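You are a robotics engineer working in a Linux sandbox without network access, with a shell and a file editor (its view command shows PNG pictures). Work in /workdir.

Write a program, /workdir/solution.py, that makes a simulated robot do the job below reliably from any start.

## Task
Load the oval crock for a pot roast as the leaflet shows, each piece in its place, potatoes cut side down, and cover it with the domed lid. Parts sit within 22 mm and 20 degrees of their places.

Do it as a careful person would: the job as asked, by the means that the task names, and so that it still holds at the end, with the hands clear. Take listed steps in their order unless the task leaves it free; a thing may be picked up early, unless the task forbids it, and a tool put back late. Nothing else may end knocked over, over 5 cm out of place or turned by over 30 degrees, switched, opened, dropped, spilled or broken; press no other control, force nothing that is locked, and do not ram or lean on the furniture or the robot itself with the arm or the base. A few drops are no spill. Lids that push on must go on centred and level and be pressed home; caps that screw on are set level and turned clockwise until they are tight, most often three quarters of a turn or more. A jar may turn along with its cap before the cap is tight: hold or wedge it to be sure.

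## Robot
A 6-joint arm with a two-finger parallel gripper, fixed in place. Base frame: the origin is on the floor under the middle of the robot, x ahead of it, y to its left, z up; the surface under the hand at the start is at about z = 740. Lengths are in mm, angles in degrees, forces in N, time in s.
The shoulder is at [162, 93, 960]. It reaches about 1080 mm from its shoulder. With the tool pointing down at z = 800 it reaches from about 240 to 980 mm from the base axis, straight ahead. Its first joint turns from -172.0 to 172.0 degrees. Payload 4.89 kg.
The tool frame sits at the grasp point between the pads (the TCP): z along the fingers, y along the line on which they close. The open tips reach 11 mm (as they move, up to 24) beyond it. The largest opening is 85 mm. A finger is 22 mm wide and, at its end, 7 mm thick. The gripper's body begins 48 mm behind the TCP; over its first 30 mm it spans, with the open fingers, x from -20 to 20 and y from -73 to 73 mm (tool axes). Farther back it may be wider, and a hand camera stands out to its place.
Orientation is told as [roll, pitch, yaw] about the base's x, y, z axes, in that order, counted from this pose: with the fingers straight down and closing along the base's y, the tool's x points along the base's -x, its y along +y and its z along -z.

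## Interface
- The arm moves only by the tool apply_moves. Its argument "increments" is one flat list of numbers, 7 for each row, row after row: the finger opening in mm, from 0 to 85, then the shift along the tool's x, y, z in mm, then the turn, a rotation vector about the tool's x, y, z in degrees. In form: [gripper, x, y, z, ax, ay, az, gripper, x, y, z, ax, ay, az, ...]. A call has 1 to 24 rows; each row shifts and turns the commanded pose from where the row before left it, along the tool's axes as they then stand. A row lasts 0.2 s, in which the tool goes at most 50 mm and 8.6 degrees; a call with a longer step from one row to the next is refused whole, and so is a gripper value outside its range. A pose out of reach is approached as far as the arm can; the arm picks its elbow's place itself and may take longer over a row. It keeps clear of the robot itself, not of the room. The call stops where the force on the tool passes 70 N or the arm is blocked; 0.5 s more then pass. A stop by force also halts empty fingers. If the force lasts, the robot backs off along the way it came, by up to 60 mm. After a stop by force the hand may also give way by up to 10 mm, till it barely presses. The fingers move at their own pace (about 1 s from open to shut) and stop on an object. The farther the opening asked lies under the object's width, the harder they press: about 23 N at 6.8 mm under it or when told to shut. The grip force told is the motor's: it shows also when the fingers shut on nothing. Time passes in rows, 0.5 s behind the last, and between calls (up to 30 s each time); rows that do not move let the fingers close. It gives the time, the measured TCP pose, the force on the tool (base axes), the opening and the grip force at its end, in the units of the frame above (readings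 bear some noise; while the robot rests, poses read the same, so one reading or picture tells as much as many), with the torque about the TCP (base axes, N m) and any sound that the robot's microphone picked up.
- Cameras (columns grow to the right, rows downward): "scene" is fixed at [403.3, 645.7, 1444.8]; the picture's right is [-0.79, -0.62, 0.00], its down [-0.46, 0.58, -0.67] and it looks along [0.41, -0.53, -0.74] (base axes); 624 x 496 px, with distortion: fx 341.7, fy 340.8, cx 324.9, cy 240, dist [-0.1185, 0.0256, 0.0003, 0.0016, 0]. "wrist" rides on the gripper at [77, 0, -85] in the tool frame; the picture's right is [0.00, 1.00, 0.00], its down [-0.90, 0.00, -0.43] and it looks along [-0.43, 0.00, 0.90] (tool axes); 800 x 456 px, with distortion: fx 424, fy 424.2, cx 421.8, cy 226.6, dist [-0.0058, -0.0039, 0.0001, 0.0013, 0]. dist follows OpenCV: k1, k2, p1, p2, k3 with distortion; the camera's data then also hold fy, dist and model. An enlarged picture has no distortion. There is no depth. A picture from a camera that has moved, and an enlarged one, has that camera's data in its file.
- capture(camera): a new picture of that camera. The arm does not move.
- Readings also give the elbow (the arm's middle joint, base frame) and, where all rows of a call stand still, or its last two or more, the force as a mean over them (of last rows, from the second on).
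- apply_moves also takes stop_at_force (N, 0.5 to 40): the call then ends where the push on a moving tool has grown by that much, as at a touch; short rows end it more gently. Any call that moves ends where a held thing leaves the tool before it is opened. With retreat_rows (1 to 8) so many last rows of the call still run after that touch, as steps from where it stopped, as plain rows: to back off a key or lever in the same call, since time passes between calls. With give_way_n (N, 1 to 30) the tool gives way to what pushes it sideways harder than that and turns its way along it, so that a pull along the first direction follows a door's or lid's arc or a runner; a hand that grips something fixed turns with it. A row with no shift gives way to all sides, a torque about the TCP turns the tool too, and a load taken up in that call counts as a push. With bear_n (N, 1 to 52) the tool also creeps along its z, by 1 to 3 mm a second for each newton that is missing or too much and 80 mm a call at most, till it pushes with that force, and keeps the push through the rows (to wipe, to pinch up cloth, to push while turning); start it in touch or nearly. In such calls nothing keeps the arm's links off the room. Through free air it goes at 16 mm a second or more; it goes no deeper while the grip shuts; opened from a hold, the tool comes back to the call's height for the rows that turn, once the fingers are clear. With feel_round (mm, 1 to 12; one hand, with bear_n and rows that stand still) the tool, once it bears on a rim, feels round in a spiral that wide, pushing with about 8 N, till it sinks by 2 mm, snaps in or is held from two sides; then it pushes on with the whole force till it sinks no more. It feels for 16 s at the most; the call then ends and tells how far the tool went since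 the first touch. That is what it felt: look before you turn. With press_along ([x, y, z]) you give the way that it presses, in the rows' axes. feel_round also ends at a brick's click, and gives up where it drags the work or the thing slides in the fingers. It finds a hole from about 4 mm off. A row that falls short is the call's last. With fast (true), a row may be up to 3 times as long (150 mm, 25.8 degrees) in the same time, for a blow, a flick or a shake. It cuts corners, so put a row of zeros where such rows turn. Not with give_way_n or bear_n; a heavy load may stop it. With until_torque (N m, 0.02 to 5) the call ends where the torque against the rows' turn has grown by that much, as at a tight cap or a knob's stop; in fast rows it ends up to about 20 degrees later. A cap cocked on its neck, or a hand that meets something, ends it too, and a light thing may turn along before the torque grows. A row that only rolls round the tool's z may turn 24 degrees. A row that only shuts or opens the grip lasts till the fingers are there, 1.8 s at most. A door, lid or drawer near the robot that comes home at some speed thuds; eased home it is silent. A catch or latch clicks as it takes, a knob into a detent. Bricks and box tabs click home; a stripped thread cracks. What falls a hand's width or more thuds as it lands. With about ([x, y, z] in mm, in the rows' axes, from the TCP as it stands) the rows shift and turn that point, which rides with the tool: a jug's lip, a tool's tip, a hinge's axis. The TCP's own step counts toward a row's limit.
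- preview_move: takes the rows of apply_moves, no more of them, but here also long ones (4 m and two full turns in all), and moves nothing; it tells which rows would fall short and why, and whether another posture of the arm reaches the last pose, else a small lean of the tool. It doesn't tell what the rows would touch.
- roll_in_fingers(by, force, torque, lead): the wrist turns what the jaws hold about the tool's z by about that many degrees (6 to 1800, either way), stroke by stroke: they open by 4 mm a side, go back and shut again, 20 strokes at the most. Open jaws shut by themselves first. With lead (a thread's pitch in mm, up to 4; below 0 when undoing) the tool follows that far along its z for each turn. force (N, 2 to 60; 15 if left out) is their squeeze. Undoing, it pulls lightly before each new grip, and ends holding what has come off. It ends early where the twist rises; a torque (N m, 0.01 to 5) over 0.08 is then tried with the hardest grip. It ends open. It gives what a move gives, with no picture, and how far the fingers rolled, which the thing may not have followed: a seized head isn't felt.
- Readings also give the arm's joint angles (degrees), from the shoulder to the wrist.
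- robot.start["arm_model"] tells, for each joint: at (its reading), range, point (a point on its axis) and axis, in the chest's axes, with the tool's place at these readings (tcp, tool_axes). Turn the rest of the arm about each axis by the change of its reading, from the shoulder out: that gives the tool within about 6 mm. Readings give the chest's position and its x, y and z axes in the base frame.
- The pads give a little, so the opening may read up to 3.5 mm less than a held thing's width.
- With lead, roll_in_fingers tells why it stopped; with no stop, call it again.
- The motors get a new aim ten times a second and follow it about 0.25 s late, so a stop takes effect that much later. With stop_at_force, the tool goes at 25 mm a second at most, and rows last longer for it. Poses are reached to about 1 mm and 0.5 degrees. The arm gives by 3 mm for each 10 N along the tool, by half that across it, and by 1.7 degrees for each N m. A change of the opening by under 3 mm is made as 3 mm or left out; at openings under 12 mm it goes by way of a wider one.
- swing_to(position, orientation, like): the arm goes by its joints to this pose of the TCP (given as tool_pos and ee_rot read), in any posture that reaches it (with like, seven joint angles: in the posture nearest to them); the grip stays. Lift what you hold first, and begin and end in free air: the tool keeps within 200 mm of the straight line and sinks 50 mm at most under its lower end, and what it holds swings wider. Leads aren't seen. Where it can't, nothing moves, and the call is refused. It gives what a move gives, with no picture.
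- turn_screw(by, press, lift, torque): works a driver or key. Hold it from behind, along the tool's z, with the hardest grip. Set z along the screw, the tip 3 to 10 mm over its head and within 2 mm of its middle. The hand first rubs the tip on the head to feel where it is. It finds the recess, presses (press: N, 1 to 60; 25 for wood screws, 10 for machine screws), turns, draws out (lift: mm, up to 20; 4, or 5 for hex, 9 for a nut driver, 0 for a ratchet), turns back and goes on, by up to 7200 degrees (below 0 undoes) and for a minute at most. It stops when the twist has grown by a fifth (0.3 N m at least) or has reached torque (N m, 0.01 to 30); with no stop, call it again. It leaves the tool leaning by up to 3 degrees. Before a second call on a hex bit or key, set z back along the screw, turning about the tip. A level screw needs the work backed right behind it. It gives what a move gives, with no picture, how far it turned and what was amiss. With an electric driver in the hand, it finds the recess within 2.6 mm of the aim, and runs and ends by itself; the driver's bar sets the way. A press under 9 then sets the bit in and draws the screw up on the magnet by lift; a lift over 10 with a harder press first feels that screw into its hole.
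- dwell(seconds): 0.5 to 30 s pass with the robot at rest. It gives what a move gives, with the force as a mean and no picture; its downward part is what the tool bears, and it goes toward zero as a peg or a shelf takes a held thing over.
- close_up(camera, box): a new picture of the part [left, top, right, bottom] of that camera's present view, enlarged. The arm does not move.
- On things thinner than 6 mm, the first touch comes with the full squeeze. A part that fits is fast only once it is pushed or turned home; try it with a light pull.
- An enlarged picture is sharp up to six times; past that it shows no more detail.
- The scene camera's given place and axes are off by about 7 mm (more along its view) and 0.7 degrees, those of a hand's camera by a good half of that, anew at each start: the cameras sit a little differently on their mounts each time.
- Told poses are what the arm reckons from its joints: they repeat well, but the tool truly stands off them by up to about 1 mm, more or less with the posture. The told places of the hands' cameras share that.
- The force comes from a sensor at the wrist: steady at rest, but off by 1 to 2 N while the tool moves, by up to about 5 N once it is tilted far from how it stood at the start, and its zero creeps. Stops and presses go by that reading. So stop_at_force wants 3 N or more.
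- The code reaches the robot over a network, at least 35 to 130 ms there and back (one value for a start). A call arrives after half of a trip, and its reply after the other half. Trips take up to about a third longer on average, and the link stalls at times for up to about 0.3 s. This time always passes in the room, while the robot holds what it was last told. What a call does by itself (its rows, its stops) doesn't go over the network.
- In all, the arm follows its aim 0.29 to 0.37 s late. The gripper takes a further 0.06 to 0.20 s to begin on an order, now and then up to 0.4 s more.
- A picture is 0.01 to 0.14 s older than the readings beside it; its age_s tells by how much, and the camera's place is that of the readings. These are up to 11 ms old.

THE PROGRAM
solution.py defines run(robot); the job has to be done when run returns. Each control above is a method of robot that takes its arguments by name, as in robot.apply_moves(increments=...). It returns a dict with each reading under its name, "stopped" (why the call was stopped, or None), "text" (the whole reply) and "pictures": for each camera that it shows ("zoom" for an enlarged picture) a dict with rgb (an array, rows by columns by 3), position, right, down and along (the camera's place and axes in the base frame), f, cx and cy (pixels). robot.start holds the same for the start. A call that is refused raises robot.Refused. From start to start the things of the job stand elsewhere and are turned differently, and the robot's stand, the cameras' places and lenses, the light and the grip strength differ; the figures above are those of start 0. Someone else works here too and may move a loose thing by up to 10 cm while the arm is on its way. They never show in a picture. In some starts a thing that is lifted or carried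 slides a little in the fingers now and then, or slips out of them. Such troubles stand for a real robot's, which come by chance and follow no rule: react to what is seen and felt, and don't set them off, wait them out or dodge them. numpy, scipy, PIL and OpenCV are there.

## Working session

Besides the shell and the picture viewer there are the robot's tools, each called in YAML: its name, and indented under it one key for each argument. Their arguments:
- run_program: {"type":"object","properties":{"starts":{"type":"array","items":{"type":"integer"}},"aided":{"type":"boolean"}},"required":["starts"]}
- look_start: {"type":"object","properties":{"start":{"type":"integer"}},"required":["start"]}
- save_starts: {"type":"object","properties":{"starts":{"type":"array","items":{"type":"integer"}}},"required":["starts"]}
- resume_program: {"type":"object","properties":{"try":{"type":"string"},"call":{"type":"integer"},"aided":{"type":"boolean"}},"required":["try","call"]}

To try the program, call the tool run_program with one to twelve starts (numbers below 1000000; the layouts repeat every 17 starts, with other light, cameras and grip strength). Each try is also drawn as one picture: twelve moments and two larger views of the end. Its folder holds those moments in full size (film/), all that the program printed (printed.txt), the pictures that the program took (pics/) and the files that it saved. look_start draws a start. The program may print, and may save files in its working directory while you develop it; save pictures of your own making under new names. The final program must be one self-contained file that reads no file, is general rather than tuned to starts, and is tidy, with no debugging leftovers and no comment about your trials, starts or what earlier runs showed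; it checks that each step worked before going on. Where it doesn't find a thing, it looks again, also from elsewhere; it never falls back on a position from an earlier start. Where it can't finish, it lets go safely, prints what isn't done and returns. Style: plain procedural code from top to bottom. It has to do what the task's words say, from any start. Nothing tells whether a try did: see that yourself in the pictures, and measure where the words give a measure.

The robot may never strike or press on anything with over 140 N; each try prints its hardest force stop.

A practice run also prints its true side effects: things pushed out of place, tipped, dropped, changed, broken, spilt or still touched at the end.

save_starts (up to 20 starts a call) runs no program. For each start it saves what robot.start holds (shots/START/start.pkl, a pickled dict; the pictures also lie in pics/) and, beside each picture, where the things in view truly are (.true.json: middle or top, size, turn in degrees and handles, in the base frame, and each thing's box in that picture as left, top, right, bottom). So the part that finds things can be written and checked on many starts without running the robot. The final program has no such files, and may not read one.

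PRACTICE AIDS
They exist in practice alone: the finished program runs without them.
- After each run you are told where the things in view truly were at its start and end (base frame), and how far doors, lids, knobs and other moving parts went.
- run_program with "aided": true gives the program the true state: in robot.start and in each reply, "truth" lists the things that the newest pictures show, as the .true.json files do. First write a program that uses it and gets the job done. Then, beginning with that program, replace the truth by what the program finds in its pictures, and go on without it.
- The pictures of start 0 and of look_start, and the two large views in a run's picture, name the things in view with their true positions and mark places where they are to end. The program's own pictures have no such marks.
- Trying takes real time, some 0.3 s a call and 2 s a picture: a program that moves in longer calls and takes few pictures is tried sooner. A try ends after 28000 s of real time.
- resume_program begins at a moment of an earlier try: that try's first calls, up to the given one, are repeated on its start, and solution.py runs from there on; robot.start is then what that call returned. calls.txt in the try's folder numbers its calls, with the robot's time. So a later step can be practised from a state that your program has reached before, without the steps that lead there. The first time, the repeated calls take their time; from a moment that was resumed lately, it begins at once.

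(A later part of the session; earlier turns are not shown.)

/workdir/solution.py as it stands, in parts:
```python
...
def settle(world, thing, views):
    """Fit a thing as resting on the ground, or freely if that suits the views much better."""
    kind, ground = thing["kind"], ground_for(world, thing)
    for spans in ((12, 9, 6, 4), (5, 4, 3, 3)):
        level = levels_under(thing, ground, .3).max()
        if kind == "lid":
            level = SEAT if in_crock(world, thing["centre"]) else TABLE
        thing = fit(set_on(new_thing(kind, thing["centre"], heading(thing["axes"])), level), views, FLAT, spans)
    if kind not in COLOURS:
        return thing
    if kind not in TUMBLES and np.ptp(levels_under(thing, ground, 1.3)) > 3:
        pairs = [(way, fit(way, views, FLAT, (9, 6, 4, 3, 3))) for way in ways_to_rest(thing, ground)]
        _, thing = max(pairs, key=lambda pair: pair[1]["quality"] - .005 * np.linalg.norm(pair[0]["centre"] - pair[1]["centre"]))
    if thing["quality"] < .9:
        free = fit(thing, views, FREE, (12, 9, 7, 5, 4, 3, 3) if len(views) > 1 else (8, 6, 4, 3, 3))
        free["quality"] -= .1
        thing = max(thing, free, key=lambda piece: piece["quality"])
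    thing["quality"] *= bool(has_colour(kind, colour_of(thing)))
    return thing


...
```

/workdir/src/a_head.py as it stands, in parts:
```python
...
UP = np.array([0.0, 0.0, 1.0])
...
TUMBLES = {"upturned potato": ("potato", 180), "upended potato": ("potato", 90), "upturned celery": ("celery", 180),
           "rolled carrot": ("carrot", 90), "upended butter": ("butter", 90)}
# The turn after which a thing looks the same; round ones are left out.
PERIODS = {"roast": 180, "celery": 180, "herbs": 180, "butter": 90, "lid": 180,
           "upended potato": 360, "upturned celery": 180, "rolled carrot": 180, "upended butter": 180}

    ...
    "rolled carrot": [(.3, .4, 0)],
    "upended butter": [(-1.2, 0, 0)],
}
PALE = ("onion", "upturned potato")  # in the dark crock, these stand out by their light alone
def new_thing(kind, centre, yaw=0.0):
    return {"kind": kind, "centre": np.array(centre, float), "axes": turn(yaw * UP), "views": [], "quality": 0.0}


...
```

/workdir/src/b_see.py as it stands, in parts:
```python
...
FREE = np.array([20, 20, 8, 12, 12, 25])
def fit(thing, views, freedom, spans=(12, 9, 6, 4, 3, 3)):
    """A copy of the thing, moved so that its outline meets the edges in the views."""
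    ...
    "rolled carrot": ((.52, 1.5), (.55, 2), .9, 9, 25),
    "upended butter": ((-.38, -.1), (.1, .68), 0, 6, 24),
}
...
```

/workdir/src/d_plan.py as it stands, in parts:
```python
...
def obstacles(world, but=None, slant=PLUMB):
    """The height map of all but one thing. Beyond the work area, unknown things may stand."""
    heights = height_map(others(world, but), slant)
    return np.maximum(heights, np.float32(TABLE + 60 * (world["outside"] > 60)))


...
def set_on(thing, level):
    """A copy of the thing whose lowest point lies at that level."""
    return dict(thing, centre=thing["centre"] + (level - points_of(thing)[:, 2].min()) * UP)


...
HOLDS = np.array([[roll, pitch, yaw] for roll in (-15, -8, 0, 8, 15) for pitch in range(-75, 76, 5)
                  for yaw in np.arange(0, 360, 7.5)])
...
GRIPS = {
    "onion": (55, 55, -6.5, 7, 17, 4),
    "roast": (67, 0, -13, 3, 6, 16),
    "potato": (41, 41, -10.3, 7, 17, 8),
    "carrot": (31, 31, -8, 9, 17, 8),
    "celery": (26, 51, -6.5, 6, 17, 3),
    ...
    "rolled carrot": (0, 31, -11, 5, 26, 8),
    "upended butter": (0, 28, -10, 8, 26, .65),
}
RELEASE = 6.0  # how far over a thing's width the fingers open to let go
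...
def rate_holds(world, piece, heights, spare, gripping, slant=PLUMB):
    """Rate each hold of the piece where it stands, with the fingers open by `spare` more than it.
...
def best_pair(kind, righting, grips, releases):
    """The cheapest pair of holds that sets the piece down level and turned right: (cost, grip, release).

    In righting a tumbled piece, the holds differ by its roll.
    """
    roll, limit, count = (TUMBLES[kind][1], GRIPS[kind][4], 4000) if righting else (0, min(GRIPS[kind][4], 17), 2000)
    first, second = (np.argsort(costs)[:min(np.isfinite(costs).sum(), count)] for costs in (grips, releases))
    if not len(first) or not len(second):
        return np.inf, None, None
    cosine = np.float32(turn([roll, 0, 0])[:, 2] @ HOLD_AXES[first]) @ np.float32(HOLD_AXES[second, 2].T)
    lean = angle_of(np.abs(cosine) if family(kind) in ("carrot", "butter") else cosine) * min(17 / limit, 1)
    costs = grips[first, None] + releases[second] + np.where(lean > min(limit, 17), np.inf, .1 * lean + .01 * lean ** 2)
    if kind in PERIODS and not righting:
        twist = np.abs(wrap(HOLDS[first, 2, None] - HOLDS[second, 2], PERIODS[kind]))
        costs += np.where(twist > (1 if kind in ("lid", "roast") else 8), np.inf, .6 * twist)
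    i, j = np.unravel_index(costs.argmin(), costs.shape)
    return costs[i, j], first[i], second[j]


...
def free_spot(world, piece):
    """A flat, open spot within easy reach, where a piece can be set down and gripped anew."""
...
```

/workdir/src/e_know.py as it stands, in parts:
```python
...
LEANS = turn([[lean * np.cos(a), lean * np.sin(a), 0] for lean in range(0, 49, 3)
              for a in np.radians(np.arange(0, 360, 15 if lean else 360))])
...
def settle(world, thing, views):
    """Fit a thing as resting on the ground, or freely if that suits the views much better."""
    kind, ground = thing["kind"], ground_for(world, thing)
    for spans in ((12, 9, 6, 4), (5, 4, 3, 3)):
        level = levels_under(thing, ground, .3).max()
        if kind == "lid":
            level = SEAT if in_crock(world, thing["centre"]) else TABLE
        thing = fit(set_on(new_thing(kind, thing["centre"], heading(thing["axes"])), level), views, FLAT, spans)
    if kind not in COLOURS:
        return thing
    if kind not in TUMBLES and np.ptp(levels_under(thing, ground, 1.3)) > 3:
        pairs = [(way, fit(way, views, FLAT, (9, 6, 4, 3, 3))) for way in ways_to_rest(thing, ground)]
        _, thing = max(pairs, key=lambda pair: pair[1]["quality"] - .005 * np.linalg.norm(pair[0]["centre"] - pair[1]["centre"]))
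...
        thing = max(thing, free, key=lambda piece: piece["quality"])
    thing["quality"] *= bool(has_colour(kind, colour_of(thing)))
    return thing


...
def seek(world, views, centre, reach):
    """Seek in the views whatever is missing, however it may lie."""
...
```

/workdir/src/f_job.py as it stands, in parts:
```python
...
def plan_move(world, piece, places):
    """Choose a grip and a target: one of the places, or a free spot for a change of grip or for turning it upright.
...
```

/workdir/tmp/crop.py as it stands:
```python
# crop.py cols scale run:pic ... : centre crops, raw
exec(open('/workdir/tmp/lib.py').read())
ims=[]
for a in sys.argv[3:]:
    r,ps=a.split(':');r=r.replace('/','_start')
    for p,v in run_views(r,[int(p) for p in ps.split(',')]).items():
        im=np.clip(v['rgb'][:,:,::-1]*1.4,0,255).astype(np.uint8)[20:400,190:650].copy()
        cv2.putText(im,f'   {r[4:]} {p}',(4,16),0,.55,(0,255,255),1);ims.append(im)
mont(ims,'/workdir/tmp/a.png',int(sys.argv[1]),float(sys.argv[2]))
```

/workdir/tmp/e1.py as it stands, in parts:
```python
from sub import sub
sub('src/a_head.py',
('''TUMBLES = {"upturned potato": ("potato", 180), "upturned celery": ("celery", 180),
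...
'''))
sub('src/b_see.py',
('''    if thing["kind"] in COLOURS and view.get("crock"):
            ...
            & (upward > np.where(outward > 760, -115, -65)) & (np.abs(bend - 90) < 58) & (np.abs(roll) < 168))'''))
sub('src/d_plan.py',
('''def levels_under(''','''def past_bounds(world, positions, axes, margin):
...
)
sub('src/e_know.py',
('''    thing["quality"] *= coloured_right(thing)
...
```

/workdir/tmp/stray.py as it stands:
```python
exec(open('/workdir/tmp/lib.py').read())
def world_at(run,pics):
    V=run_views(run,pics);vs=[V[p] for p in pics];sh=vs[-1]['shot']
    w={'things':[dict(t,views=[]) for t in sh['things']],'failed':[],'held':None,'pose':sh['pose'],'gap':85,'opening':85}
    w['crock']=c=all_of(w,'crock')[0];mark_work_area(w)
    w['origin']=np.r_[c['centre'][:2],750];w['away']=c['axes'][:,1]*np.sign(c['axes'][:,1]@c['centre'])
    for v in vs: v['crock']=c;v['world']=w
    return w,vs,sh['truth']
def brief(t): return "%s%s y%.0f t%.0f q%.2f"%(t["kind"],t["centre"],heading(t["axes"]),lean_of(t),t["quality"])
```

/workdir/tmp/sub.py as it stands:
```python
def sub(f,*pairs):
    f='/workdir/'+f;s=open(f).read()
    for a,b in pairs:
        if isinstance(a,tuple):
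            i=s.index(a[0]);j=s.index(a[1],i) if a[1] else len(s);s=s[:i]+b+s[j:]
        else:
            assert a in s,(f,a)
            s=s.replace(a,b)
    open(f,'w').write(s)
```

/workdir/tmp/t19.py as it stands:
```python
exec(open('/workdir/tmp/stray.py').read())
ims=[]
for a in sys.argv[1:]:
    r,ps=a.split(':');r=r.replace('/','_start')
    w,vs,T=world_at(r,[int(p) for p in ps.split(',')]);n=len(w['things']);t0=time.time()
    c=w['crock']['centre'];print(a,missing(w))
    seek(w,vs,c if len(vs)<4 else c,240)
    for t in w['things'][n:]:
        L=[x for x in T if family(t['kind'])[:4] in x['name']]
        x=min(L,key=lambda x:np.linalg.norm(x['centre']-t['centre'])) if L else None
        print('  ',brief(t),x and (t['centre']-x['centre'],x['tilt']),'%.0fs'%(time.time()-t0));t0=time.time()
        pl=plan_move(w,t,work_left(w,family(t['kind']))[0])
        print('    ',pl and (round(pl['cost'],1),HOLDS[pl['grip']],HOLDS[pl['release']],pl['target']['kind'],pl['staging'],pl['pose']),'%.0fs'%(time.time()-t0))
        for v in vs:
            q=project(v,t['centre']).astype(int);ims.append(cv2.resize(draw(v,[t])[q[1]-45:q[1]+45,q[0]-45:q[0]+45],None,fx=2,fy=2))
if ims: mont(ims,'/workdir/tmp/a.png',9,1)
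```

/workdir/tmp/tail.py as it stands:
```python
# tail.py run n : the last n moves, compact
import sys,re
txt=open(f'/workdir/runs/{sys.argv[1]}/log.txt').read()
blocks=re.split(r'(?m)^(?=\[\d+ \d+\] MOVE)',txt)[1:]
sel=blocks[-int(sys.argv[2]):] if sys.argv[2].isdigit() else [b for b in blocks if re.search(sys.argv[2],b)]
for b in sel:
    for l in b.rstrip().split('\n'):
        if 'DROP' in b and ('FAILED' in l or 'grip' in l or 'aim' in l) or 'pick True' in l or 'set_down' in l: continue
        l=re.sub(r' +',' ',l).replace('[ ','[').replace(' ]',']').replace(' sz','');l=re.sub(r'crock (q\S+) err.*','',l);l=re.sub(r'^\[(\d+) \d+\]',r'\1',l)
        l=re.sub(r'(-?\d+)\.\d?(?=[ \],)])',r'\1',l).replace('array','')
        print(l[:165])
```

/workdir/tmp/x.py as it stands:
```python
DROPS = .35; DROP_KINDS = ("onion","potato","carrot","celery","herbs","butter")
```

```bash
cd /workdir/tmp; python3 - <<'E'
from sub import sub
sub('src/e_know.py',
('''    if thing["quality"] < .9:
        free = fit(thing, views, FREE, (12, 9, 7, 5, 4, 3, 3) if len(views) > 1 else (8, 6, 4, 3, 3))
        free["quality"] -= .1
        thing = max(thing, free, key=lambda piece: piece["quality"])
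''','''    rocks = kind == "upturned potato"  # on its round side it may lean any way
    if thing["quality"] < .9 or rocks:
        starts = [thing] + [dict(thing, centre=thing["centre"] + 6 * UP, axes=axes) for axes in LEANS[-96:-72:4] if rocks]
        spans = (12, 9, 7, 5, 4, 3, 3) if len(views) > 1 else (8, 6, 4, 3, 3)
        free = max((fit(start, views, FREE, spans) for start in starts), key=lambda piece: piece["quality"])
        free["quality"] -= .1 * (not rocks or len(views) == 1)
        thing = max(thing, free, key=lambda piece: piece["quality"])
'''))
E
cd ..; grep -h "inspected" runs/027_start*/log.txt | wc -l; for s in 0 1 4 7 8 16; do echo "== $s"; grep "DROP\|SEARCH" runs/027_start$s/log.txt | tail -2 | cut -c1-80;  grep "inspected" runs/027_start$s/log.txt | tail -2 | cut -c1-40; done; python3 tmp/t19.py 027/16:59,60,61 027/0:65,66,67
```

```text
119
== 0
[242 574]    DROP potato row 8 of 10 [712.8 230.1 852.8]
[248 585] SEARCH potato
[321 776]   inspected pic 99 potato[709.
[329 794]   inspected pic 103 potato[709
== 1
[391 941] SEARCH herbs
[407 978] SEARCH herbs
[463 1096]   inspected pic 114 celery[82
[487 1155]   inspected pic 125 celery[82
== 4
[201 454]    DROP potato row 6 of 20 [541.7 139.1 815.3]
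[231 518] SEARCH potato
[308 704]   inspected pic 92 potato[684.
[318 726]   inspected pic 96 potato[684.
== 7
[397 943]    DROP celery row 15 of 19 [879.6 357.7 861.5]
[410 968]    DROP celery row 1 of 6 [875.  332.  874.6]
[416 978]   inspected pic 87 celery[878.
[429 1005]   inspected pic 89 celery[883
== 8
[226 483]    DROP potato row 4 of 11 [554.5 -17.7 861. ]
[251 530] SEARCH potato
[308 659]   inspected pic 90 potato[645.
[319 685]   inspected pic 95 potato[645.
== 16
[225 512]    DROP potato row 1 of 22 [ 410.  -270.7  804.5]
[259 586] SEARCH potato
[346 803]   inspected pic 99 potato[ 958
[354 817]   inspected pic 103 potato[ 95
027/16:59,60,61 ['potato']
   upturned potato[ 927.9 -238.8  760. ] y-14 t48 q1.00 (array([-0.1, -1.8, -1. ]), 133) 7s
     (np.float64(53.5), array([-15. , -10. , 127.5]), array([-15. , -10. , 337.5]), 'upturned potato', True, array([ 932.2, -223.1,  785.5,   19.4,   24.2,  119.8])) 1s
027/0:65,66,67 ['potato']
   upended potato[848.6 344.8 766.7] y-10 t0 q0.87 (array([-0.4, -0.2, -0.3]), 89) 12s
     (np.float64(44.9), array([  8., -10.,  90.]), array([  0.,  65., 285.]), 'potato', True, array([850.2, 342. , 792.3,   8. , -10. ,  80.2])) 1s
```

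```bash
cd /workdir/tmp; python3 - <<'E'
from sub import sub
sub('src/a_head.py',
('''           "rolled carrot": ("carrot", 90), "upended butter"''','''           "rolled carrot": ("carrot", 90), "rolled herbs": ("herbs", 90), "upended butter"'''),
('''"rolled carrot": 180, "upended butter": 180}''','''"rolled carrot": 180, "rolled herbs": 180, "upended butter": 180}'''),
('''    "upended butter": [(-1.2, 0, 0)],
''','''    "rolled herbs": [(-.9, 0, 0)],
    "upended butter": [(-1.2, 0, 0)],
'''))
sub('src/b_see.py',('''    "upended butter": ((-.38''','''    "rolled herbs": ((-.45, -.1), (0, .75), 0, 13, 37),
    "upended butter": ((-.38'''))
sub('src/d_plan.py',('''    "upended butter": (0, 28''','''    "rolled herbs": (15, 57, -7, 6, 26, 3),
    "upended butter": (0, 28'''),
('in ("carrot", "butter") else','in ("carrot", "herbs", "butter") else'))
E
cd ..; grep -n "inspected\|DROP\|SEARCH" runs/027_start1/log.txt | tail -8 | cut -c1-70; python3 tmp/t19.py 027/1:112,113,114; python3 tmp/build.py dev tmp/x.py
```

```text
188:[391 941]   inspected pic 83 celery[828.6 279.5 754. ] y-5 t0 q0.7
189:[391 941] SEARCH herbs
191:[399 959]   inspected pic 86 herbs[818.1 260.8 756.1] y-8 t3 q0.63
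192:[407 978]   inspected pic 89 celery[828.4 279.6 754. ] y-5 t0 q0.7
193:[407 978] SEARCH herbs
194:[415 996]   inspected pic 92 celery[828.7 279.8 754. ] y-4 t0 q0.7
197:[463 1096]   inspected pic 114 celery[828.6 279.7 754. ] y-4 t0 q0
200:[487 1155]   inspected pic 125 celery[828.4 279.6 754. ] y-5 t0 q0
027/1:112,113,114 ['herbs']
   herbs[847.2 277.4 753.5] y4 t0 q0.62 None 2s
     None 0s
1506 lines
```

run_program:
  starts: [0,1,4,8,16,26]
  aided: true

```text
start 0: the program ran to its end; ended at 839 s after 388 calls; force stops 0; side effects: none; picture: runs/031_start0/film.png
truly, at the start (base frame, mm): oval crock middle [777.0, 312.0, 776.0], turned -93.0 degrees; tied roast middle [534.0, 322.0, 779.0], turned -85.0 degrees; domed lid middle [711.0, 714.0, 783.0], turned -84.0 degrees; onion slice middle [859.0, -8.0, 758.0], turned -100.0 degrees; onion slice middle [695.0, 18.0, 758.0], turned -95.0 degrees; onion slice middle [1015.0, -30.0, 748.0], turned -99.0 degrees; potato half middle [629.0, -278.0, 751.0], turned -153.0 degrees; potato half middle [509.0, 130.0, 751.0], turned 77.0 degrees; potato half middle [769.0, -80.0, 761.0], turned 97.0 degrees; potato half middle [535.0, -252.0, 761.0], turned -146.0 degrees; potato half middle [692.0, -207.0, 761.0], turned 17.0 degrees; potato half middle [626.0, -68.0, 761.0], turned -89.0 degrees; carrot slice middle [468.0, -107.0, 750.0], turned 24.0 degrees; carrot slice middle [488.0, -188.0, 750.0], turned -67.0 degrees; carrot slice middle [866.0, -213.0, 760.0], turned 173.0 degrees; carrot slice middle [700.0, -64.0, 760.0], turned -91.0 degrees
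truly, at the end (base frame, mm): oval crock middle [777.0, 312.0, 776.0], turned -93.0 degrees; tied roast middle [778.0, 309.0, 791.0], turned -95.0 degrees; domed lid middle [711.0, 714.0, 783.0], turned -84.0 degrees; onion slice middle [775.0, 252.0, 754.0], turned -79.0 degrees; onion slice middle [779.0, 313.0, 754.0], turned -27.0 degrees; onion slice middle [785.0, 374.0, 754.0], turned -72.0 degrees; potato half middle [842.0, 395.0, 757.0], turned -37.0 degrees; potato half middle [723.0, 403.0, 757.0], turned 35.0 degrees; potato half middle [856.0, 307.0, 757.0], turned 124.0 degrees; potato half middle [829.0, 223.0, 757.0], turned -143.0 degrees; potato half middle [698.0, 317.0, 757.0], turned 27.0 degrees; potato half middle [712.0, 227.0, 757.0], turned -37.0 degrees; carrot slice middle [701.0, 363.0, 756.0], turned 6.0 degrees; carrot slice middle [696.0, 269.0, 756.0], turned 5.0 degrees; carrot slice middle [875.0, 344.0, 762.0], turned 140.0 degrees; carrot slice middle [852.0, 262.0, 756.0], turned -68.0 degrees
Not done: carrot, celery, herbs, butter, lid
t=839 cpu=134 calls=388 {'MOVE': 19, 'PUT FAILED': 7, 'TRAVEL FAILED': 7}

start 1: the program ran to its end; ended at 1080 s after 439 calls; force stops 0; side effects: none; picture: runs/031_start1/film.png
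truly, at the start (base frame, mm): oval crock middle [830.0, 392.0, 776.0], turned -90.0 degrees; tied roast middle [576.0, 432.0, 779.0], turned -90.0 degrees; domed lid middle [759.0, 787.0, 783.0], turned -84.0 degrees; onion slice middle [909.0, 92.0, 758.0], turned -100.0 degrees; onion slice middle [964.0, -14.0, 755.0], turned 133.0 degrees; onion slice middle [960.0, -117.0, 755.0], turned 19.0 degrees; potato half middle [587.0, 153.0, 760.0], turned 36.0 degrees; potato half middle [595.0, 74.0, 761.0], turned -175.0 degrees; potato half middle [521.0, -80.0, 751.0], turned 77.0 degrees; potato half middle [752.0, -126.0, 761.0], turned 51.0 degrees; potato half middle [661.0, -41.0, 761.0], turned 171.0 degrees; potato half middle [676.0, 32.0, 761.0], turned -89.0 degrees; carrot slice middle [600.0, -194.0, 750.0], turned 163.0 degrees; carrot slice middle [815.0, -80.0, 760.0], turned 120.0 degrees; carrot slice middle [633.0, 302.0, 756.0], turned 58.0 degrees; carrot slice middle [750.0, 36.0, 760.0], turned -91.0 degrees
truly, at the end (base frame, mm): oval crock middle [830.0, 392.0, 776.0], turned -90.0 degrees; tied roast middle [829.0, 390.0, 791.0], turned -95.0 degrees; domed lid middle [830.0, 393.0, 843.0], turned 179.0 degrees; potato half middle [911.0, 389.0, 757.0], turned 7.0 degrees; potato half middle [773.0, 479.0, 757.0], turned 156.0 degrees; potato half middle [893.0, 478.0, 757.0], turned 140.0 degrees; potato half middle [750.0, 394.0, 757.0], turned 89.0 degrees; potato half middle [888.0, 306.0, 757.0], turned 154.0 degrees; potato half middle [769.0, 306.0, 757.0], turned -42.0 degrees; carrot slice middle [752.0, 438.0, 756.0], turned 150.0 degrees; carrot slice middle [908.0, 345.0, 756.0], turned 16.0 degrees; carrot slice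 middle [751.0, 345.0, 756.0], turned -73.0 degrees; carrot slice middle [912.0, 432.0, 756.0], turned -102.0 degrees; celery piece middle [828.0, 277.0, 754.0], turned 88.0 degrees; celery piece middle [833.0, 508.0, 754.0], turned 89.0 degrees; butter pat middle [826.0, 345.0, 828.0], turned -94.0 degrees
The crock is loaded and covered.
t=1080 cpu=96 calls=439 {'MOVE': 27, 'staging': 2, 'pick False': 2, 'PUT FAILED': 4, 'TRAVEL FAILED': 4, 'left the tool': 1}

start 4: the program ran to its end; ended at 951 s after 444 calls; force stops 0; side effects: none; picture: runs/031_start4/film.png
truly, at the start (base frame, mm): oval crock middle [742.0, 359.0, 776.0], turned -91.0 degrees; tied roast middle [488.0, 333.0, 779.0], turned -96.0 degrees; domed lid middle [640.0, 736.0, 783.0], turned -88.0 degrees; onion slice middle [809.0, 42.0, 758.0], turned -100.0 degrees; onion slice middle [753.0, -252.0, 748.0], turned 51.0 degrees; onion slice middle [981.0, -218.0, 748.0], turned -55.0 degrees; potato half middle [481.0, 10.0, 761.0], turned 95.0 degrees; potato half middle [582.0, 66.0, 761.0], turned -85.0 degrees; potato half middle [650.0, -259.0, 751.0], turned -59.0 degrees; potato half middle [715.0, -99.0, 761.0], turned -160.0 degrees; potato half middle [488.0, 195.0, 761.0], turned 124.0 degrees; potato half middle [576.0, -18.0, 761.0], turned -89.0 degrees; carrot slice middle [987.0, 51.0, 750.0], turned -32.0 degrees; carrot slice middle [475.0, -196.0, 760.0], turned 105.0 degrees; carrot slice middle [583.0, -234.0, 750.0], turned -175.0 degrees; carrot slice middle [650.0, -14.0, 760.0], turned -91.0 degrees
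truly, at the end (base frame, mm): oval crock middle [742.0, 359.0, 776.0], turned -91.0 degrees; tied roast middle [741.0, 359.0, 791.0], turned -92.0 degrees; domed lid middle [744.0, 359.0, 843.0], turned 178.0 degrees; onion slice middle [743.0, 420.0, 754.0], turned -13.0 degrees; potato half middle [685.0, 446.0, 757.0], turned 73.0 degrees; potato half middle [803.0, 442.0, 757.0], turned -39.0 degrees; potato half middle [661.0, 360.0, 757.0], turned -11.0 degrees; potato half middle [821.0, 358.0, 757.0], turned -124.0 degrees; potato half middle [800.0, 270.0, 757.0], turned 76.0 degrees; potato half middle [682.0, 272.0, 757.0], turned -37.0 degrees; carrot slice middle [821.0, 310.0, 756.0], turned -152.0 degrees; carrot slice middle [661.0, 406.0, 756.0], turned 164.0 degrees; carrot slice middle [821.0, 403.0, 756.0], turned -18.0 degrees; carrot slice middle [663.0, 315.0, 756.0], turned -97.0 degrees; celery piece middle [742.0, 243.0, 754.0], turned -91.0 degrees; celery piece middle [744.0, 473.0, 754.0], turned 89.0 degrees
The crock is loaded and covered.
t=951 cpu=89 calls=444 {'MOVE': 27, 'PUT FAILED': 8, 'TRAVEL FAILED': 6}

start 8: the program ran to its end; ended at 1194 s after 479 calls; force stops 0; side effects: none; picture: runs/031_start8/film.png
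truly, at the start (base frame, mm): oval crock middle [591.0, 5.0, 776.0], turned -89.0 degrees; tied roast middle [335.0, -8.0, 779.0], turned -87.0 degrees; domed lid middle [511.0, 391.0, 783.0], turned -91.0 degrees; onion slice middle [659.0, -308.0, 758.0], turned -100.0 degrees; onion slice middle [859.0, -384.0, 748.0], turned 100.0 degrees; onion slice middle [666.0, -545.0, 758.0], turned 94.0 degrees; potato half middle [493.0, -303.0, 761.0], turned -89.0 degrees; potato half middle [298.0, -432.0, 758.0], turned -41.0 degrees; potato half middle [390.0, -212.0, 751.0], turned -10.0 degrees; potato half middle [584.0, -304.0, 761.0], turned 155.0 degrees; potato half middle [292.0, -181.0, 751.0], turned -68.0 degrees; potato half middle [426.0, -368.0, 761.0], turned -89.0 degrees; carrot slice middle [282.0, -360.0, 750.0], turned 83.0 degrees; carrot slice middle [314.0, -580.0, 750.0], turned 27.0 degrees; carrot slice middle [740.0, -311.0, 750.0], turned -153.0 degrees; carrot slice middle [500.0, -364.0, 760.0], turned -91.0 degrees
truly, at the end (base frame, mm): oval crock middle [591.0, 5.0, 776.0], turned -89.0 degrees; tied roast middle [590.0, 4.0, 791.0], turned -89.0 degrees; domed lid middle [511.0, 391.0, 783.0], turned -91.0 degrees; onion slice middle [591.0, 69.0, 754.0], turned -77.0 degrees; onion slice middle [590.0, 4.0, 754.0], turned 106.0 degrees; onion slice middle [593.0, -60.0, 754.0], turned 94.0 degrees; potato half middle [510.0, 4.0, 757.0], turned -50.0 degrees; potato half middle [529.0, 91.0, 757.0], turned -20.0 degrees; potato half middle [646.0, 94.0, 757.0], turned 82.0 degrees; potato half middle [671.0, 7.0, 757.0], turned -173.0 degrees; potato half middle [560.0, -176.0, 760.0], turned -99.0 degrees; potato half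 middle [651.0, -79.0, 757.0], turned -73.0 degrees; carrot slice middle [282.0, -360.0, 750.0], turned 83.0 degrees; carrot slice middle [314.0, -580.0, 750.0], turned 27.0 degrees; carrot slice middle [740.0, -311.0, 750.0], turned -153.0 degrees; carrot slice middle [500.0, -364.0, 760.0], turned -91.0 degrees
Not done: potato, carrot, celery, herbs, butter, lid
t=1194 cpu=308 calls=479 {'MOVE': 26, 'staging': 14, 'pick False': 2, 'PUT FAILED': 5, 'TRAVEL FAILED': 5, 'LOST': 2, 'SEARCH': 1, 'left the tool': 2}

start 16: the program ran to its end; ended at 1214 s after 504 calls; force stops 0; side effects: none; picture: runs/031_start16/film.png
truly, at the start (base frame, mm): oval crock middle [904.0, -128.0, 776.0], turned -135.0 degrees; tied roast middle [745.0, 53.0, 779.0], turned -141.0 degrees; domed lid middle [1116.0, 194.0, 783.0], turned -139.0 degrees; onion slice middle [743.0, -401.0, 758.0], turned -145.0 degrees; onion slice middle [693.0, -502.0, 758.0], turned 102.0 degrees; onion slice middle [814.0, -514.0, 748.0], turned 18.0 degrees; potato half middle [643.0, -64.0, 758.0], turned 69.0 degrees; potato half middle [410.0, -270.0, 761.0], turned 143.0 degrees; potato half middle [496.0, -101.0, 751.0], turned 167.0 degrees; potato half middle [415.0, -466.0, 751.0], turned -142.0 degrees; potato half middle [457.0, -315.0, 761.0], turned -119.0 degrees; potato half middle [536.0, -279.0, 761.0], turned -134.0 degrees; carrot slice middle [545.0, -61.0, 750.0], turned 133.0 degrees; carrot slice middle [285.0, -319.0, 750.0], turned -47.0 degrees; carrot slice middle [604.0, -150.0, 750.0], turned 54.0 degrees; carrot slice middle [591.0, -328.0, 760.0], turned -136.0 degrees
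truly, at the end (base frame, mm): oval crock middle [904.0, -128.0, 776.0], turned -135.0 degrees; tied roast middle [903.0, -132.0, 791.0], turned -137.0 degrees; domed lid middle [904.0, -128.0, 843.0], turned 132.0 degrees; onion slice middle [950.0, -89.0, 754.0], turned -96.0 degrees; onion slice middle [905.0, -130.0, 754.0], turned 130.0 degrees; onion slice middle [860.0, -171.0, 754.0], turned 136.0 degrees; potato half middle [1004.0, -114.0, 757.0], turned -73.0 degrees; potato half middle [927.0, -26.0, 757.0], turned 112.0 degrees; potato half middle [881.0, -231.0, 757.0], turned 110.0 degrees; potato half middle [799.0, -145.0, 757.0], turned -35.0 degrees; potato half middle [956.0, -188.0, 757.0], turned -80.0 degrees; potato half middle [849.0, -71.0, 757.0], turned -120.0 degrees; carrot slice middle [883.0, -40.0, 756.0], turned 72.0 degrees; carrot slice middle [924.0, -217.0, 756.0], turned 38.0 degrees; carrot slice middle [991.0, -156.0, 756.0], turned 7.0 degrees; carrot slice middle [817.0, -102.0, 756.0], turned -161.0 degrees
The crock is loaded and covered.
t=1214 cpu=175 calls=504 {'MOVE': 27, 'PUT FAILED': 7, 'TRAVEL FAILED': 6, 'SEARCH': 2, 'left the tool': 1}

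start 26: the program ran to its end; ended at 1356 s after 565 calls; force stops 0; side effects: none; picture: runs/031_start26/film.png
truly, at the start (base frame, mm): oval crock middle [713.0, 367.0, 776.0], turned -90.0 degrees; tied roast middle [486.0, 356.0, 779.0], turned -85.0 degrees; domed lid middle [636.0, 763.0, 783.0], turned -93.0 degrees; onion slice middle [809.0, 42.0, 758.0], turned -100.0 degrees; onion slice middle [838.0, -73.0, 758.0], turned -175.0 degrees; onion slice middle [809.0, -195.0, 758.0], turned -41.0 degrees; potato half middle [563.0, -172.0, 761.0], turned 117.0 degrees; potato half middle [641.0, -200.0, 761.0], turned -69.0 degrees; potato half middle [499.0, -90.0, 761.0], turned -93.0 degrees; potato half middle [430.0, -179.0, 751.0], turned 71.0 degrees; potato half middle [531.0, 50.0, 761.0], turned -2.0 degrees; potato half middle [576.0, -18.0, 761.0], turned -89.0 degrees; carrot slice middle [419.0, -100.0, 750.0], turned -137.0 degrees; carrot slice middle [471.0, -252.0, 750.0], turned 130.0 degrees; carrot slice middle [518.0, 140.0, 750.0], turned 121.0 degrees; carrot slice middle [650.0, -14.0, 760.0], turned -91.0 degrees
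truly, at the end (base frame, mm): oval crock middle [713.0, 367.0, 776.0], turned -90.0 degrees; tied roast middle [713.0, 365.0, 791.0], turned -91.0 degrees; domed lid middle [636.0, 763.0, 783.0], turned -93.0 degrees; onion slice middle [714.0, 307.0, 754.0], turned -148.0 degrees; onion slice middle [713.0, 430.0, 754.0], turned 8.0 degrees; potato half middle [563.0, -172.0, 761.0], turned 117.0 degrees; potato half middle [589.0, 175.0, 751.0], turned 134.0 degrees; potato half middle [499.0, -90.0, 761.0], turned -93.0 degrees; potato half middle [430.0, -179.0, 751.0], turned 71.0 degrees; potato half middle [531.0, 50.0, 761.0], turned -2.0 degrees; potato half middle [576.0, -18.0, 761.0], turned -89.0 degrees; carrot slice middle [419.0, -100.0, 750.0], turned -137.0 degrees; carrot slice middle [471.0, -252.0, 750.0], turned 130.0 degrees; carrot slice middle [518.0, 140.0, 750.0], turned 121.0 degrees; carrot slice middle [650.0, -14.0, 760.0], turned -91.0 degrees; celery piece middle [752.0, -114.0, 758.0], turned 88.0 degrees
Not done: potato, carrot, celery, herbs, butter, lid
t=1356 cpu=363 calls=565 {'MOVE': 31, 'staging': 26, 'pick False': 1, 'PUT FAILED': 1, 'TRAVEL FAILED': 1, 'LOST': 1}
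```

```bash
cd /workdir; echo == 26; python3 tmp/tail.py 031_start26 30 | sed -n 18,75p | cut -c1-150; echo == 8;  python3 tmp/tail.py 031_start8 15 | head -50 | cut -c1-150; echo == 0; python3 tmp/tail.py 031_start0 2 | cut -c1-150 | head -20
```

```text
== 26
99 FOUND upturned potato[737 264 757] y-1 t17 q0.87 err[-0 0 -0] ty55 tt162
99 inspected pic 25 upturned potato[737 264 757] y-1 t17 q0.87 err[-0 0 -0] ty55 tt162 
99 MOVE upturned potato[737 264 757] y-1 t17 q0.87 -> [604 160 751] cost 31 [0 -15 300] [0 -15 0] staging 
101 aim pic 26 (([0, 0, 1]), 0) q0.85 err[-0 0 1] ty55 tt162
105 grip upturned potato 38.5>41.1(6) 35.3>41.1(16) [738 262 779 1 1 -62]
109 stop: touch [600 160 772] F [-0 -0 0]
117 FOUND upturned potato[604 160 751] y-10 t3 q1.00 err[-1 -0 0] ty118 tt180
117 MOVE upturned potato[604 160 751] y-10 t3 q1.00 -> [604 160 751] cost 30 [0 0 22] [0 0 0] staging 
119 aim pic 30 (([0, 0, 0]), 0) q0.99 err[-1 0 0] ty118 tt180
123 grip upturned potato 38.5>39.5(1) 35.3>39.5(11) [605 161 768 -1 2 12]
127 stop: touch [603 159 769] F [0 0 0]
135 FOUND upturned potato[603 160 751] y-10 t3 q1.00 err[-1 -0 0] ty106 tt180
135 MOVE upturned potato[603 160 751] y-10 t3 q1.00 -> [604 160 751] cost 30 [0 0 22] [0 0 0] staging 
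137 aim pic 34 (([0, 0, 0]), 0) q0.99 err[-1 0 0] ty106 tt180
141 grip upturned potato 38.5>41.1(6) 35.3>41.1(15) [604 161 769 -1 2 12]
145 stop: touch [604 160 768] F [-0 -0 1]
153 FOUND upturned potato[604 160 751] y-11 t3 q1.00 err[-0 -0 -0] ty93 tt180
153 MOVE upturned potato[604 160 751] y-11 t3 q1.00 -> [604 160 751] cost 30 [0 0 22] [0 0 0] staging 
155 aim pic 38 (([0, 0, 0]), 0) q0.99 err[-0 -0 0] ty93 tt180
159 grip upturned potato 38.5>40.3(4) 35.3>40.3(15) [605 161 768 -1 2 12]
163 stop: touch [603 159 769] F [-0 0 0]
171 FOUND upturned potato[603 159 750] y-11 t3 q1.00 err[-1 -0 -0] ty81 tt180
171 MOVE upturned potato[603 159 750] y-11 t3 q1.00 -> [604 160 751] cost 30 [0 0 22] [0 0 0] staging 
173 aim pic 42 (([0, 0, 0]), 0) q0.99 err[-0 0 0] ty81 tt180
177 grip upturned potato 38.5>40.3(4) 35.3>40.3(15) [605 160 769 -1 2 11]
181 stop: touch [604 160 769] F [-0 0 0]
189 FOUND upturned potato[603 160 751] y-11 t3 q0.99 err[-1 -0 0] ty71 tt180
189 MOVE upturned potato[603 160 751] y-11 t3 q0.99 -> [604 160 751] cost 30 [0 0 22] [0 0 0] staging 
191 aim pic 46 (([0, 0, 0]), 0) q0.99 err[-0 0 0] ty71 tt180
195 grip upturned potato 38.5>41.1(3) 35.3>41.1(15) [605 162 769 -1 1 11]
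199 stop: touch [604 161 769] F [-0 0 0]
207 FOUND upturned potato[603 160 751] y-12 t3 q1.00 err[-0 -0 0] ty60 tt180
207 MOVE upturned potato[603 160 751] y-12 t3 q1.00 -> [604 160 751] cost 30 [0 0 22] [0 0 0] staging 
209 aim pic 50 (([0, 0, 0]), 0) q0.99 err[-0 -0 0] ty60 tt180
213 grip upturned potato 38.5>40.3(3) 35.3>40.3(11) [603 161 769 -2 1 10]
217 stop: touch [604 159 769] F [0 0 0]
225 FOUND upturned potato[603 160 751] y-11 t3 q1.00 err[-1 -0 0] ty49 tt180
225 MOVE upturned potato[603 160 751] y-11 t3 q1.00 -> [604 160 751] cost 30 [0 0 22] [0 0 0] staging 
227 aim pic 54 (([0, 0, 0]), 0) q1.00 err[-0 -0 0] ty49 tt180
231 grip upturned potato 38.5>40.8(3) 35.3>40.8(15) [605 160 769 -2 1 10]
235 stop: touch [604 159 769] F [-0 0 0]
243 FOUND upturned potato[604 159 750] y-13 t3 q1.00 err[-0 -0 -0] ty39 tt180
243 MOVE upturned potato[604 159 750] y-13 t3 q1.00 -> [604 160 751] cost 30 [0 0 30] [0 0 0] staging 
245 aim pic 58 (([0, 0, 0]), 0) q1.00 err[-0 -0 0] ty39 tt180
249 grip upturned potato 38.5>40.3(4) 35.3>40.3(15) [604 161 769 -2 2 17]
253 stop: touch [603 160 769] F [-0 0 1]
261 FOUND upturned potato[603 160 751] y-13 t3 q1.00 err[-1 -0 0] ty21 tt180
261 MOVE upturned potato[603 160 751] y-13 t3 q1.00 -> [604 160 751] cost 30 [0 0 22] [0 0 0] staging 
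263 aim pic 62 (([0, 0, 0]), 0) q0.99 err[-1 -0 0] ty21 tt180
267 grip upturned potato 38.5>40.0(3) 35.3>40.0(12) [604 161 768 -2 2 9]
271 stop: touch [604 160 769] F [-0 0 0]
279 FOUND upturned potato[603 161 751] y-10 t3 q0.99 err[-1 -0 0] ty12 tt180
279 MOVE upturned potato[603 161 751] y-10 t3 q0.99 -> [604 160 751] cost 30 [0 0 22] [0 0 0] staging 
281 aim pic 66 (([-0, 0, -0]), 0) q0.77 err[-85 13 -1] ty12 tt175
286 grip upturned potato 38.5>38.7(0) 35.3>34.8(0) 32.1>32.0(0) [604 162 768 -2 2 12]
288 pick False gap 56 F [0 0 0]
294 LOST upturned potato[603 161 750] y-11 t6 q0.77 err[-89 13 -1] ty13 tt164
294 FOUND upturned potato[691 147 750] y2 t10 q0.99 err[-1 -0 -2] ty13 tt164
== 8
184 MOVE potato[290 -181 751] y1 t0 q1.00 -> [532 -83 757] cost 0 [0 0 292] [0 0 307] 
192 DROP potato row 16 of 19 [517 -89 853]
198 FOUND upturned potato[528 -74 756] y-1 t13 q1.00 err[-1 0 -1] ty-161 tt164
198 inspected pic 47 upturned potato[528 -74 756] y-1 t13 q1.00 err[-1 0 -1] ty-161 tt164 
198 MOVE upturned potato[528 -74 756] y-1 t13 q1.00 -> [468 -190 751] cost 31 [0 10 37] [0 10 300] staging 
200 aim pic 48 (([0, -0, 0]), 0) q1.00 err[-1 -0 -0] ty-161 tt164
204 grip upturned potato 38.5>40.3(3) 35.3>40.3(13) [526 -74 777 -4 -2 36]
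208 stop: touch [470 -193 771] F [-0 -0 0]
216 FOUND upturned potato[468 -192 751] y-11 t3 q1.00 err[-0 -1 0] ty102 tt180
216 MOVE upturned potato[468 -192 751] y-11 t3 q1.00 -> [468 -192 751] cost 30 [0 0 285] [0 0 285] staging 
218 aim pic 52 (([0, 0, 0]), 0) q1.00 err[-0 -0 0] ty102 tt180
222 grip upturned potato 38.5>40.8(6) 35.3>40.8(14) [469 -190 769 -1 -2 -85]
226 stop: touch [468 -192 769] F [0 0 0]
234 FOUND upturned potato[467 -192 751] y-16 t3 q1.00 err[-1 -1 0] ty113 tt180
234 MOVE upturned potato[467 -192 751] y-16 t3 q1.00 -> [468 -192 751] cost 30 [0 0 292] [0 0 285] staging 
236 aim pic 56 (([0, 0, -0]), 0) q1.00 err[-1 -0 0] ty113 tt180
240 grip upturned potato 38.5>40.1(2) 35.3>40.1(13) [468 -190 770 -1 -2 -83]
244 stop: touch [468 -192 770] F [0 -0 0]
252 FOUND upturned potato[466 -192 751] y-15 t3 q1.00 err[-1 -1 0] ty121 tt180
252 MOVE upturned potato[466 -192 751] y-15 t3 q1.00 -> [468 -192 751] cost 30 [0 0 292] [0 0 285] staging 
254 aim pic 60 (([0, 0, -0]), 0) q1.00 err[-0 -0 0] ty121 tt180
258 grip upturned potato 38.5>40.8(4) 35.3>40.8(14) [467 -190 769 -1 -2 -82]
262 stop: touch [467 -192 769] F [0 -1 0]
270 FOUND upturned potato[467 -192 751] y-12 t3 q1.00 err[-1 -1 0] ty128 tt180
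270 MOVE upturned potato[467 -192 751] y-12 t3 q1.00 -> [468 -192 751] cost 30 [0 0 285] [0 0 285] staging 
272 aim pic 64 (([0, 0, -0]), 0) q1.00 err[-1 -0 0] ty128 tt180
276 grip upturned potato 38.5>40.8(4) 35.3>40.8(17) [467 -190 769 -1 -2 -87]
280 stop: touch [467 -192 769] F [0 -0 0]
288 FOUND upturned potato[467 -192 751] y-3 t3 q1.00 err[-1 -1 0] ty140 tt180
288 MOVE upturned potato[467 -192 751] y-3 t3 q1.00 -> [468 -192 751] cost 30 [0 0 277] [0 0 285] staging 
290 aim pic 68 (([0, 0, 0]), 0) q1.00 err[-1 -0 0] ty140 tt180
294 grip upturned potato 38.5>40.1(2) 35.3>40.1(13) [468 -191 769 -1 -2 -86]
298 stop: touch [468 -192 769] F [0 0 0]
306 FOUND upturned potato[467 -192 751] y-2 t3 q1.00 err[-1 -1 0] ty151 tt180
306 MOVE upturned potato[467 -192 751] y-2 t3 q1.00 -> [468 -192 751] cost 30 [0 0 277] [0 0 285] staging 
308 aim pic 72 (([0, 0, -0]), 0) q1.00 err[-1 -0 0] ty151 tt180
312 grip upturned potato 38.5>41.3(4) 35.3>41.3(14) [467 -191 769 -1 -2 -84]
316 stop: touch [466 -192 769] F [1 -0 1]
324 FOUND upturned potato[466 -191 751] y-9 t3 q1.00 err[-1 -0 0] ty161 tt180
324 MOVE upturned potato[466 -191 751] y-9 t3 q1.00 -> [468 -192 751] cost 30 [0 0 285] [0 0 285] staging 
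326 aim pic 76 (([-0 , 0, -0]), 0) q1.00 err[-1 -0 -0] ty161 tt180
330 grip upturned potato 38.5>40.8(4) 35.3>40.8(16) [467 -190 769 -1 -2 -84]
334 stop: touch [468 -192 769] F [0 0 1]
342 FOUND upturned potato[468 -192 751] y-1 t3 q1.00 err[-1 -1 0] ty170 tt180
342 MOVE upturned potato[468 -192 751] y-1 t3 q1.00 -> [468 -192 751] cost 30 [0 0 277] [0 0 285] staging 
344 aim pic 80 (([0 , 0, -0]), 0) q1.00 err[-1 -0 0] ty170 tt180
348 grip upturned potato 38.5>40.1(2) 35.3>40.1(14) [469 -190 768 -1 -2 -82]
352 stop: touch [469 -191 768] F [0 -0 0]
360 FOUND upturned potato[468 -192 751] y-2 t3 q1.00 err[-1 -1 0] ty179 tt180
360 MOVE upturned potato[468 -192 751] y-2 t3 q1.00 -> [468 -192 751] cost 30 [0 0 277] [0 0 285] staging 
== 0
269 MOVE carrot[586 25 760] y5 t0 q0.99 -> [695 270 756] cost 8 [0 20 345] [-15 20 307] 
271 aim pic 62 (([0, 0, 0]), 0) q1.00 err[0 0 0] ty-43 tt0
275 grip carrot 28.5>30.8(5) 25.3>30.8(13) [592 24 778 0 20 -9]
279 stop: touch [697 277 777] F [-0 -0 1]
283 inspected pic 63 carrot[695 268 756] y54 t0 q1.00 err[-0 -0 0] ty5 tt0 
283 MOVE carrot[467 -107 750] y5 t0 q0.99 -> [700 362 756] cost 9 [0 15 322] [8 15 225] 
286 aim pic 64 (([0, 0, 0]), 0) q1.00 err[0 -0 0] ty24 tt0
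290 grip carrot 28.5>30.8(6) 25.3>30.8(13) [471 -109 768 0 14 -32]
298 inspected pic 65 carrot[700 362 756] y-12 t0 q1.00 err[-0 -0 0] ty6 tt0 
304 FOUND rolled carrot[875 343 761] y137 t0 q0.98 err[0 -0 -0] ty140 tt90
304 inspected pic 68 rolled carrot[875 343 761] y137 t0 q0.98 err[0 -0 -0] ty140 tt90 
310 FOUND rolled carrot[875 343 761] y137 t0 q0.98 err[0 -0 -0] ty140 tt90
310 inspected pic 71 rolled carrot[875 343 761] y137 t0 q0.98 err[0 -0 -0] ty140 tt90 
316 FOUND rolled carrot[875 343 761] y137 t0 q0.98 err[0 -0 -0] ty140 tt90
316 inspected pic 74 rolled carrot[875 343 761] y137 t0 q0.98 err[0 -0 -0] ty140 tt90 
322 FOUND rolled carrot[875 343 761] y137 t0 q0.98 err[0 -0 -0] ty140 tt90
322 inspected pic 77 rolled carrot[875 343 761] y137 t0 q0.98 err[0 -0 -0] ty140 tt90 
328 FOUND rolled carrot[875 343 761] y137 t0 q0.98 err[0 -0 -0] ty140 tt90
328 inspected pic 80 rolled carrot[875 343 761] y137 t0 q0.98 err[0 -0 -0] ty140 tt90 
334 FOUND rolled carrot[875 343 761] y137 t0 q0.98 err[0 -0 -0] ty140 tt90
```

```bash
cd /workdir; cat > tmp/t22.py <<'E'
exec(open('/workdir/tmp/stray.py').read())
w,vs,T=world_at('031_start26',[34])
p=[t for t in w['things'] if t['kind']=='upturned potato'][0];print(brief(p))
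h=obstacles(w,p);spot=free_spot(w,p)
c,pos,wd=rate_holds(w,p,h,16,True)
print('grip',[(a,round(c[HOLDS[:,1]==a].min(),1)) for a in range(-75,76,5) if abs(a)>30])
for clear in (10,20,30,40):
    tg=set_on(new_thing('potato',spot),spot[2]+clear);r=rate_holds(w,tg,h,RELEASE,False)[0]
    print(clear,[(a,round(r[HOLDS[:,1]==a].min(),1)) for a in range(-75,76,5) if abs(a)>45],best_pair('upturned potato',True,c,r))
w,vs,T=world_at('031_start0',[72,73,74]);seek(w,vs,w['crock']['centre'],240)
p=w['things'][-1];print(brief(p),(p['centre']-w['crock']['centre'])@w['crock']['axes'])
for g in ((0,31,-11,5,26,8),(20,31,-11,5,26,8),(20,31,-11,13,26,8)):
    GRIPS['rolled carrot']=g;pl=plan_move(w,p,[]);print(g,pl and (pl['cost'],HOLDS[pl['grip']],HOLDS[pl['release']],pl['target']['kind']))
E
python3 tmp/t22.py | sed 's/np.float64//g; s/np.int64//g'; python3 tmp/crop.py 3 1 031/0:72,73,74; grep -c DROP runs/031_*/log.txt; grep -B3 -A3 "PUT FAILED" runs/031_start4/log.txt runs/031_start16/log.txt | grep -A3 "left the" | cut -c1-200
```

```text
upturned potato[603.4 160.  751.3] y-10 t3 q1.00
grip [(-75, (inf)), (-70, (inf)), (-65, (inf)), (-60, (inf)), (-55, (19.3)), (-50, (4.1)), (-45, (1.9)), (-40, (1.6)), (-35, (1.4)), (35, (1.6)), (40, (1.8)), (45, (2.0)), (50, (2.2)), (55, (2.3)), (60, (2.6)), (65, (4.7)), (70, (inf)), (75, (inf))]
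10 [(-75, (inf)), (-70, (inf)), (-65, (inf)), (-60, (inf)), (-55, (inf)), (-50, (4.4)), (50, (2.2)), (55, (2.3)), (60, (2.6)), (65, (12.5)), (70, (inf)), (75, (inf))] ((inf), (3699), (3696))
20 [(-75, (inf)), (-70, (inf)), (-65, (inf)), (-60, (inf)), (-55, (5.4)), (-50, (2.3)), (50, (2.1)), (55, (2.3)), (60, (2.5)), (65, (4.3)), (70, (17.3)), (75, (inf))] ((40.90315764225639), (1692), (7386))
30 [(-75, (inf)), (-70, (inf)), (-65, (inf)), (-60, (4.8)), (-55, (2.5)), (-50, (2.1)), (50, (2.1)), (55, (2.3)), (60, (2.5)), (65, (2.7)), (70, (9.6)), (75, (16.9))] ((13.951382110506085), (4357), (3131))
40 [(-75, (inf)), (-70, (inf)), (-65, (7.5)), (-60, (2.9)), (-55, (2.5)), (-50, (2.1)), (50, (2.1)), (55, (2.3)), (60, (2.5)), (65, (2.7)), (70, (2.9)), (75, (9.5))] ((12.07647366324046), (4357), (3131))
rolled carrot[875.2 343.8 761.6] y137 t0 q0.98 [ 37.9 -96.1 -14.6]
(0, 31, -11, 5, 26, 8) None
(20, 31, -11, 5, 26, 8) None
(20, 31, -11, 13, 26, 8) None
runs/031_start0/log.txt:7
runs/031_start1/log.txt:4
runs/031_start16/log.txt:6
runs/031_start26/log.txt:1
runs/031_start4/log.txt:6
runs/031_start8/log.txt:4
runs/031_start16/log.txt-[192 440]    stop: stopped in row 7: the held thing left the tool; the commanded pose is now the measured one [721.8 -73.6 855. ] F [ 0.2 -0.2  0.6]
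runs/031_start16/log.txt-[192 440]    DROP potato row 7 of 13 [757.8 -73.6 855.2]
runs/031_start16/log.txt-[192 440]   TRAVEL FAILED [721.8 -73.6 855.    4.5  -9.8   0.1] [849.  -72.2 799.9   0.    0.  -32.1]
runs/031_start16/log.txt:[192 440]   PUT FAILED gap 35.3
```

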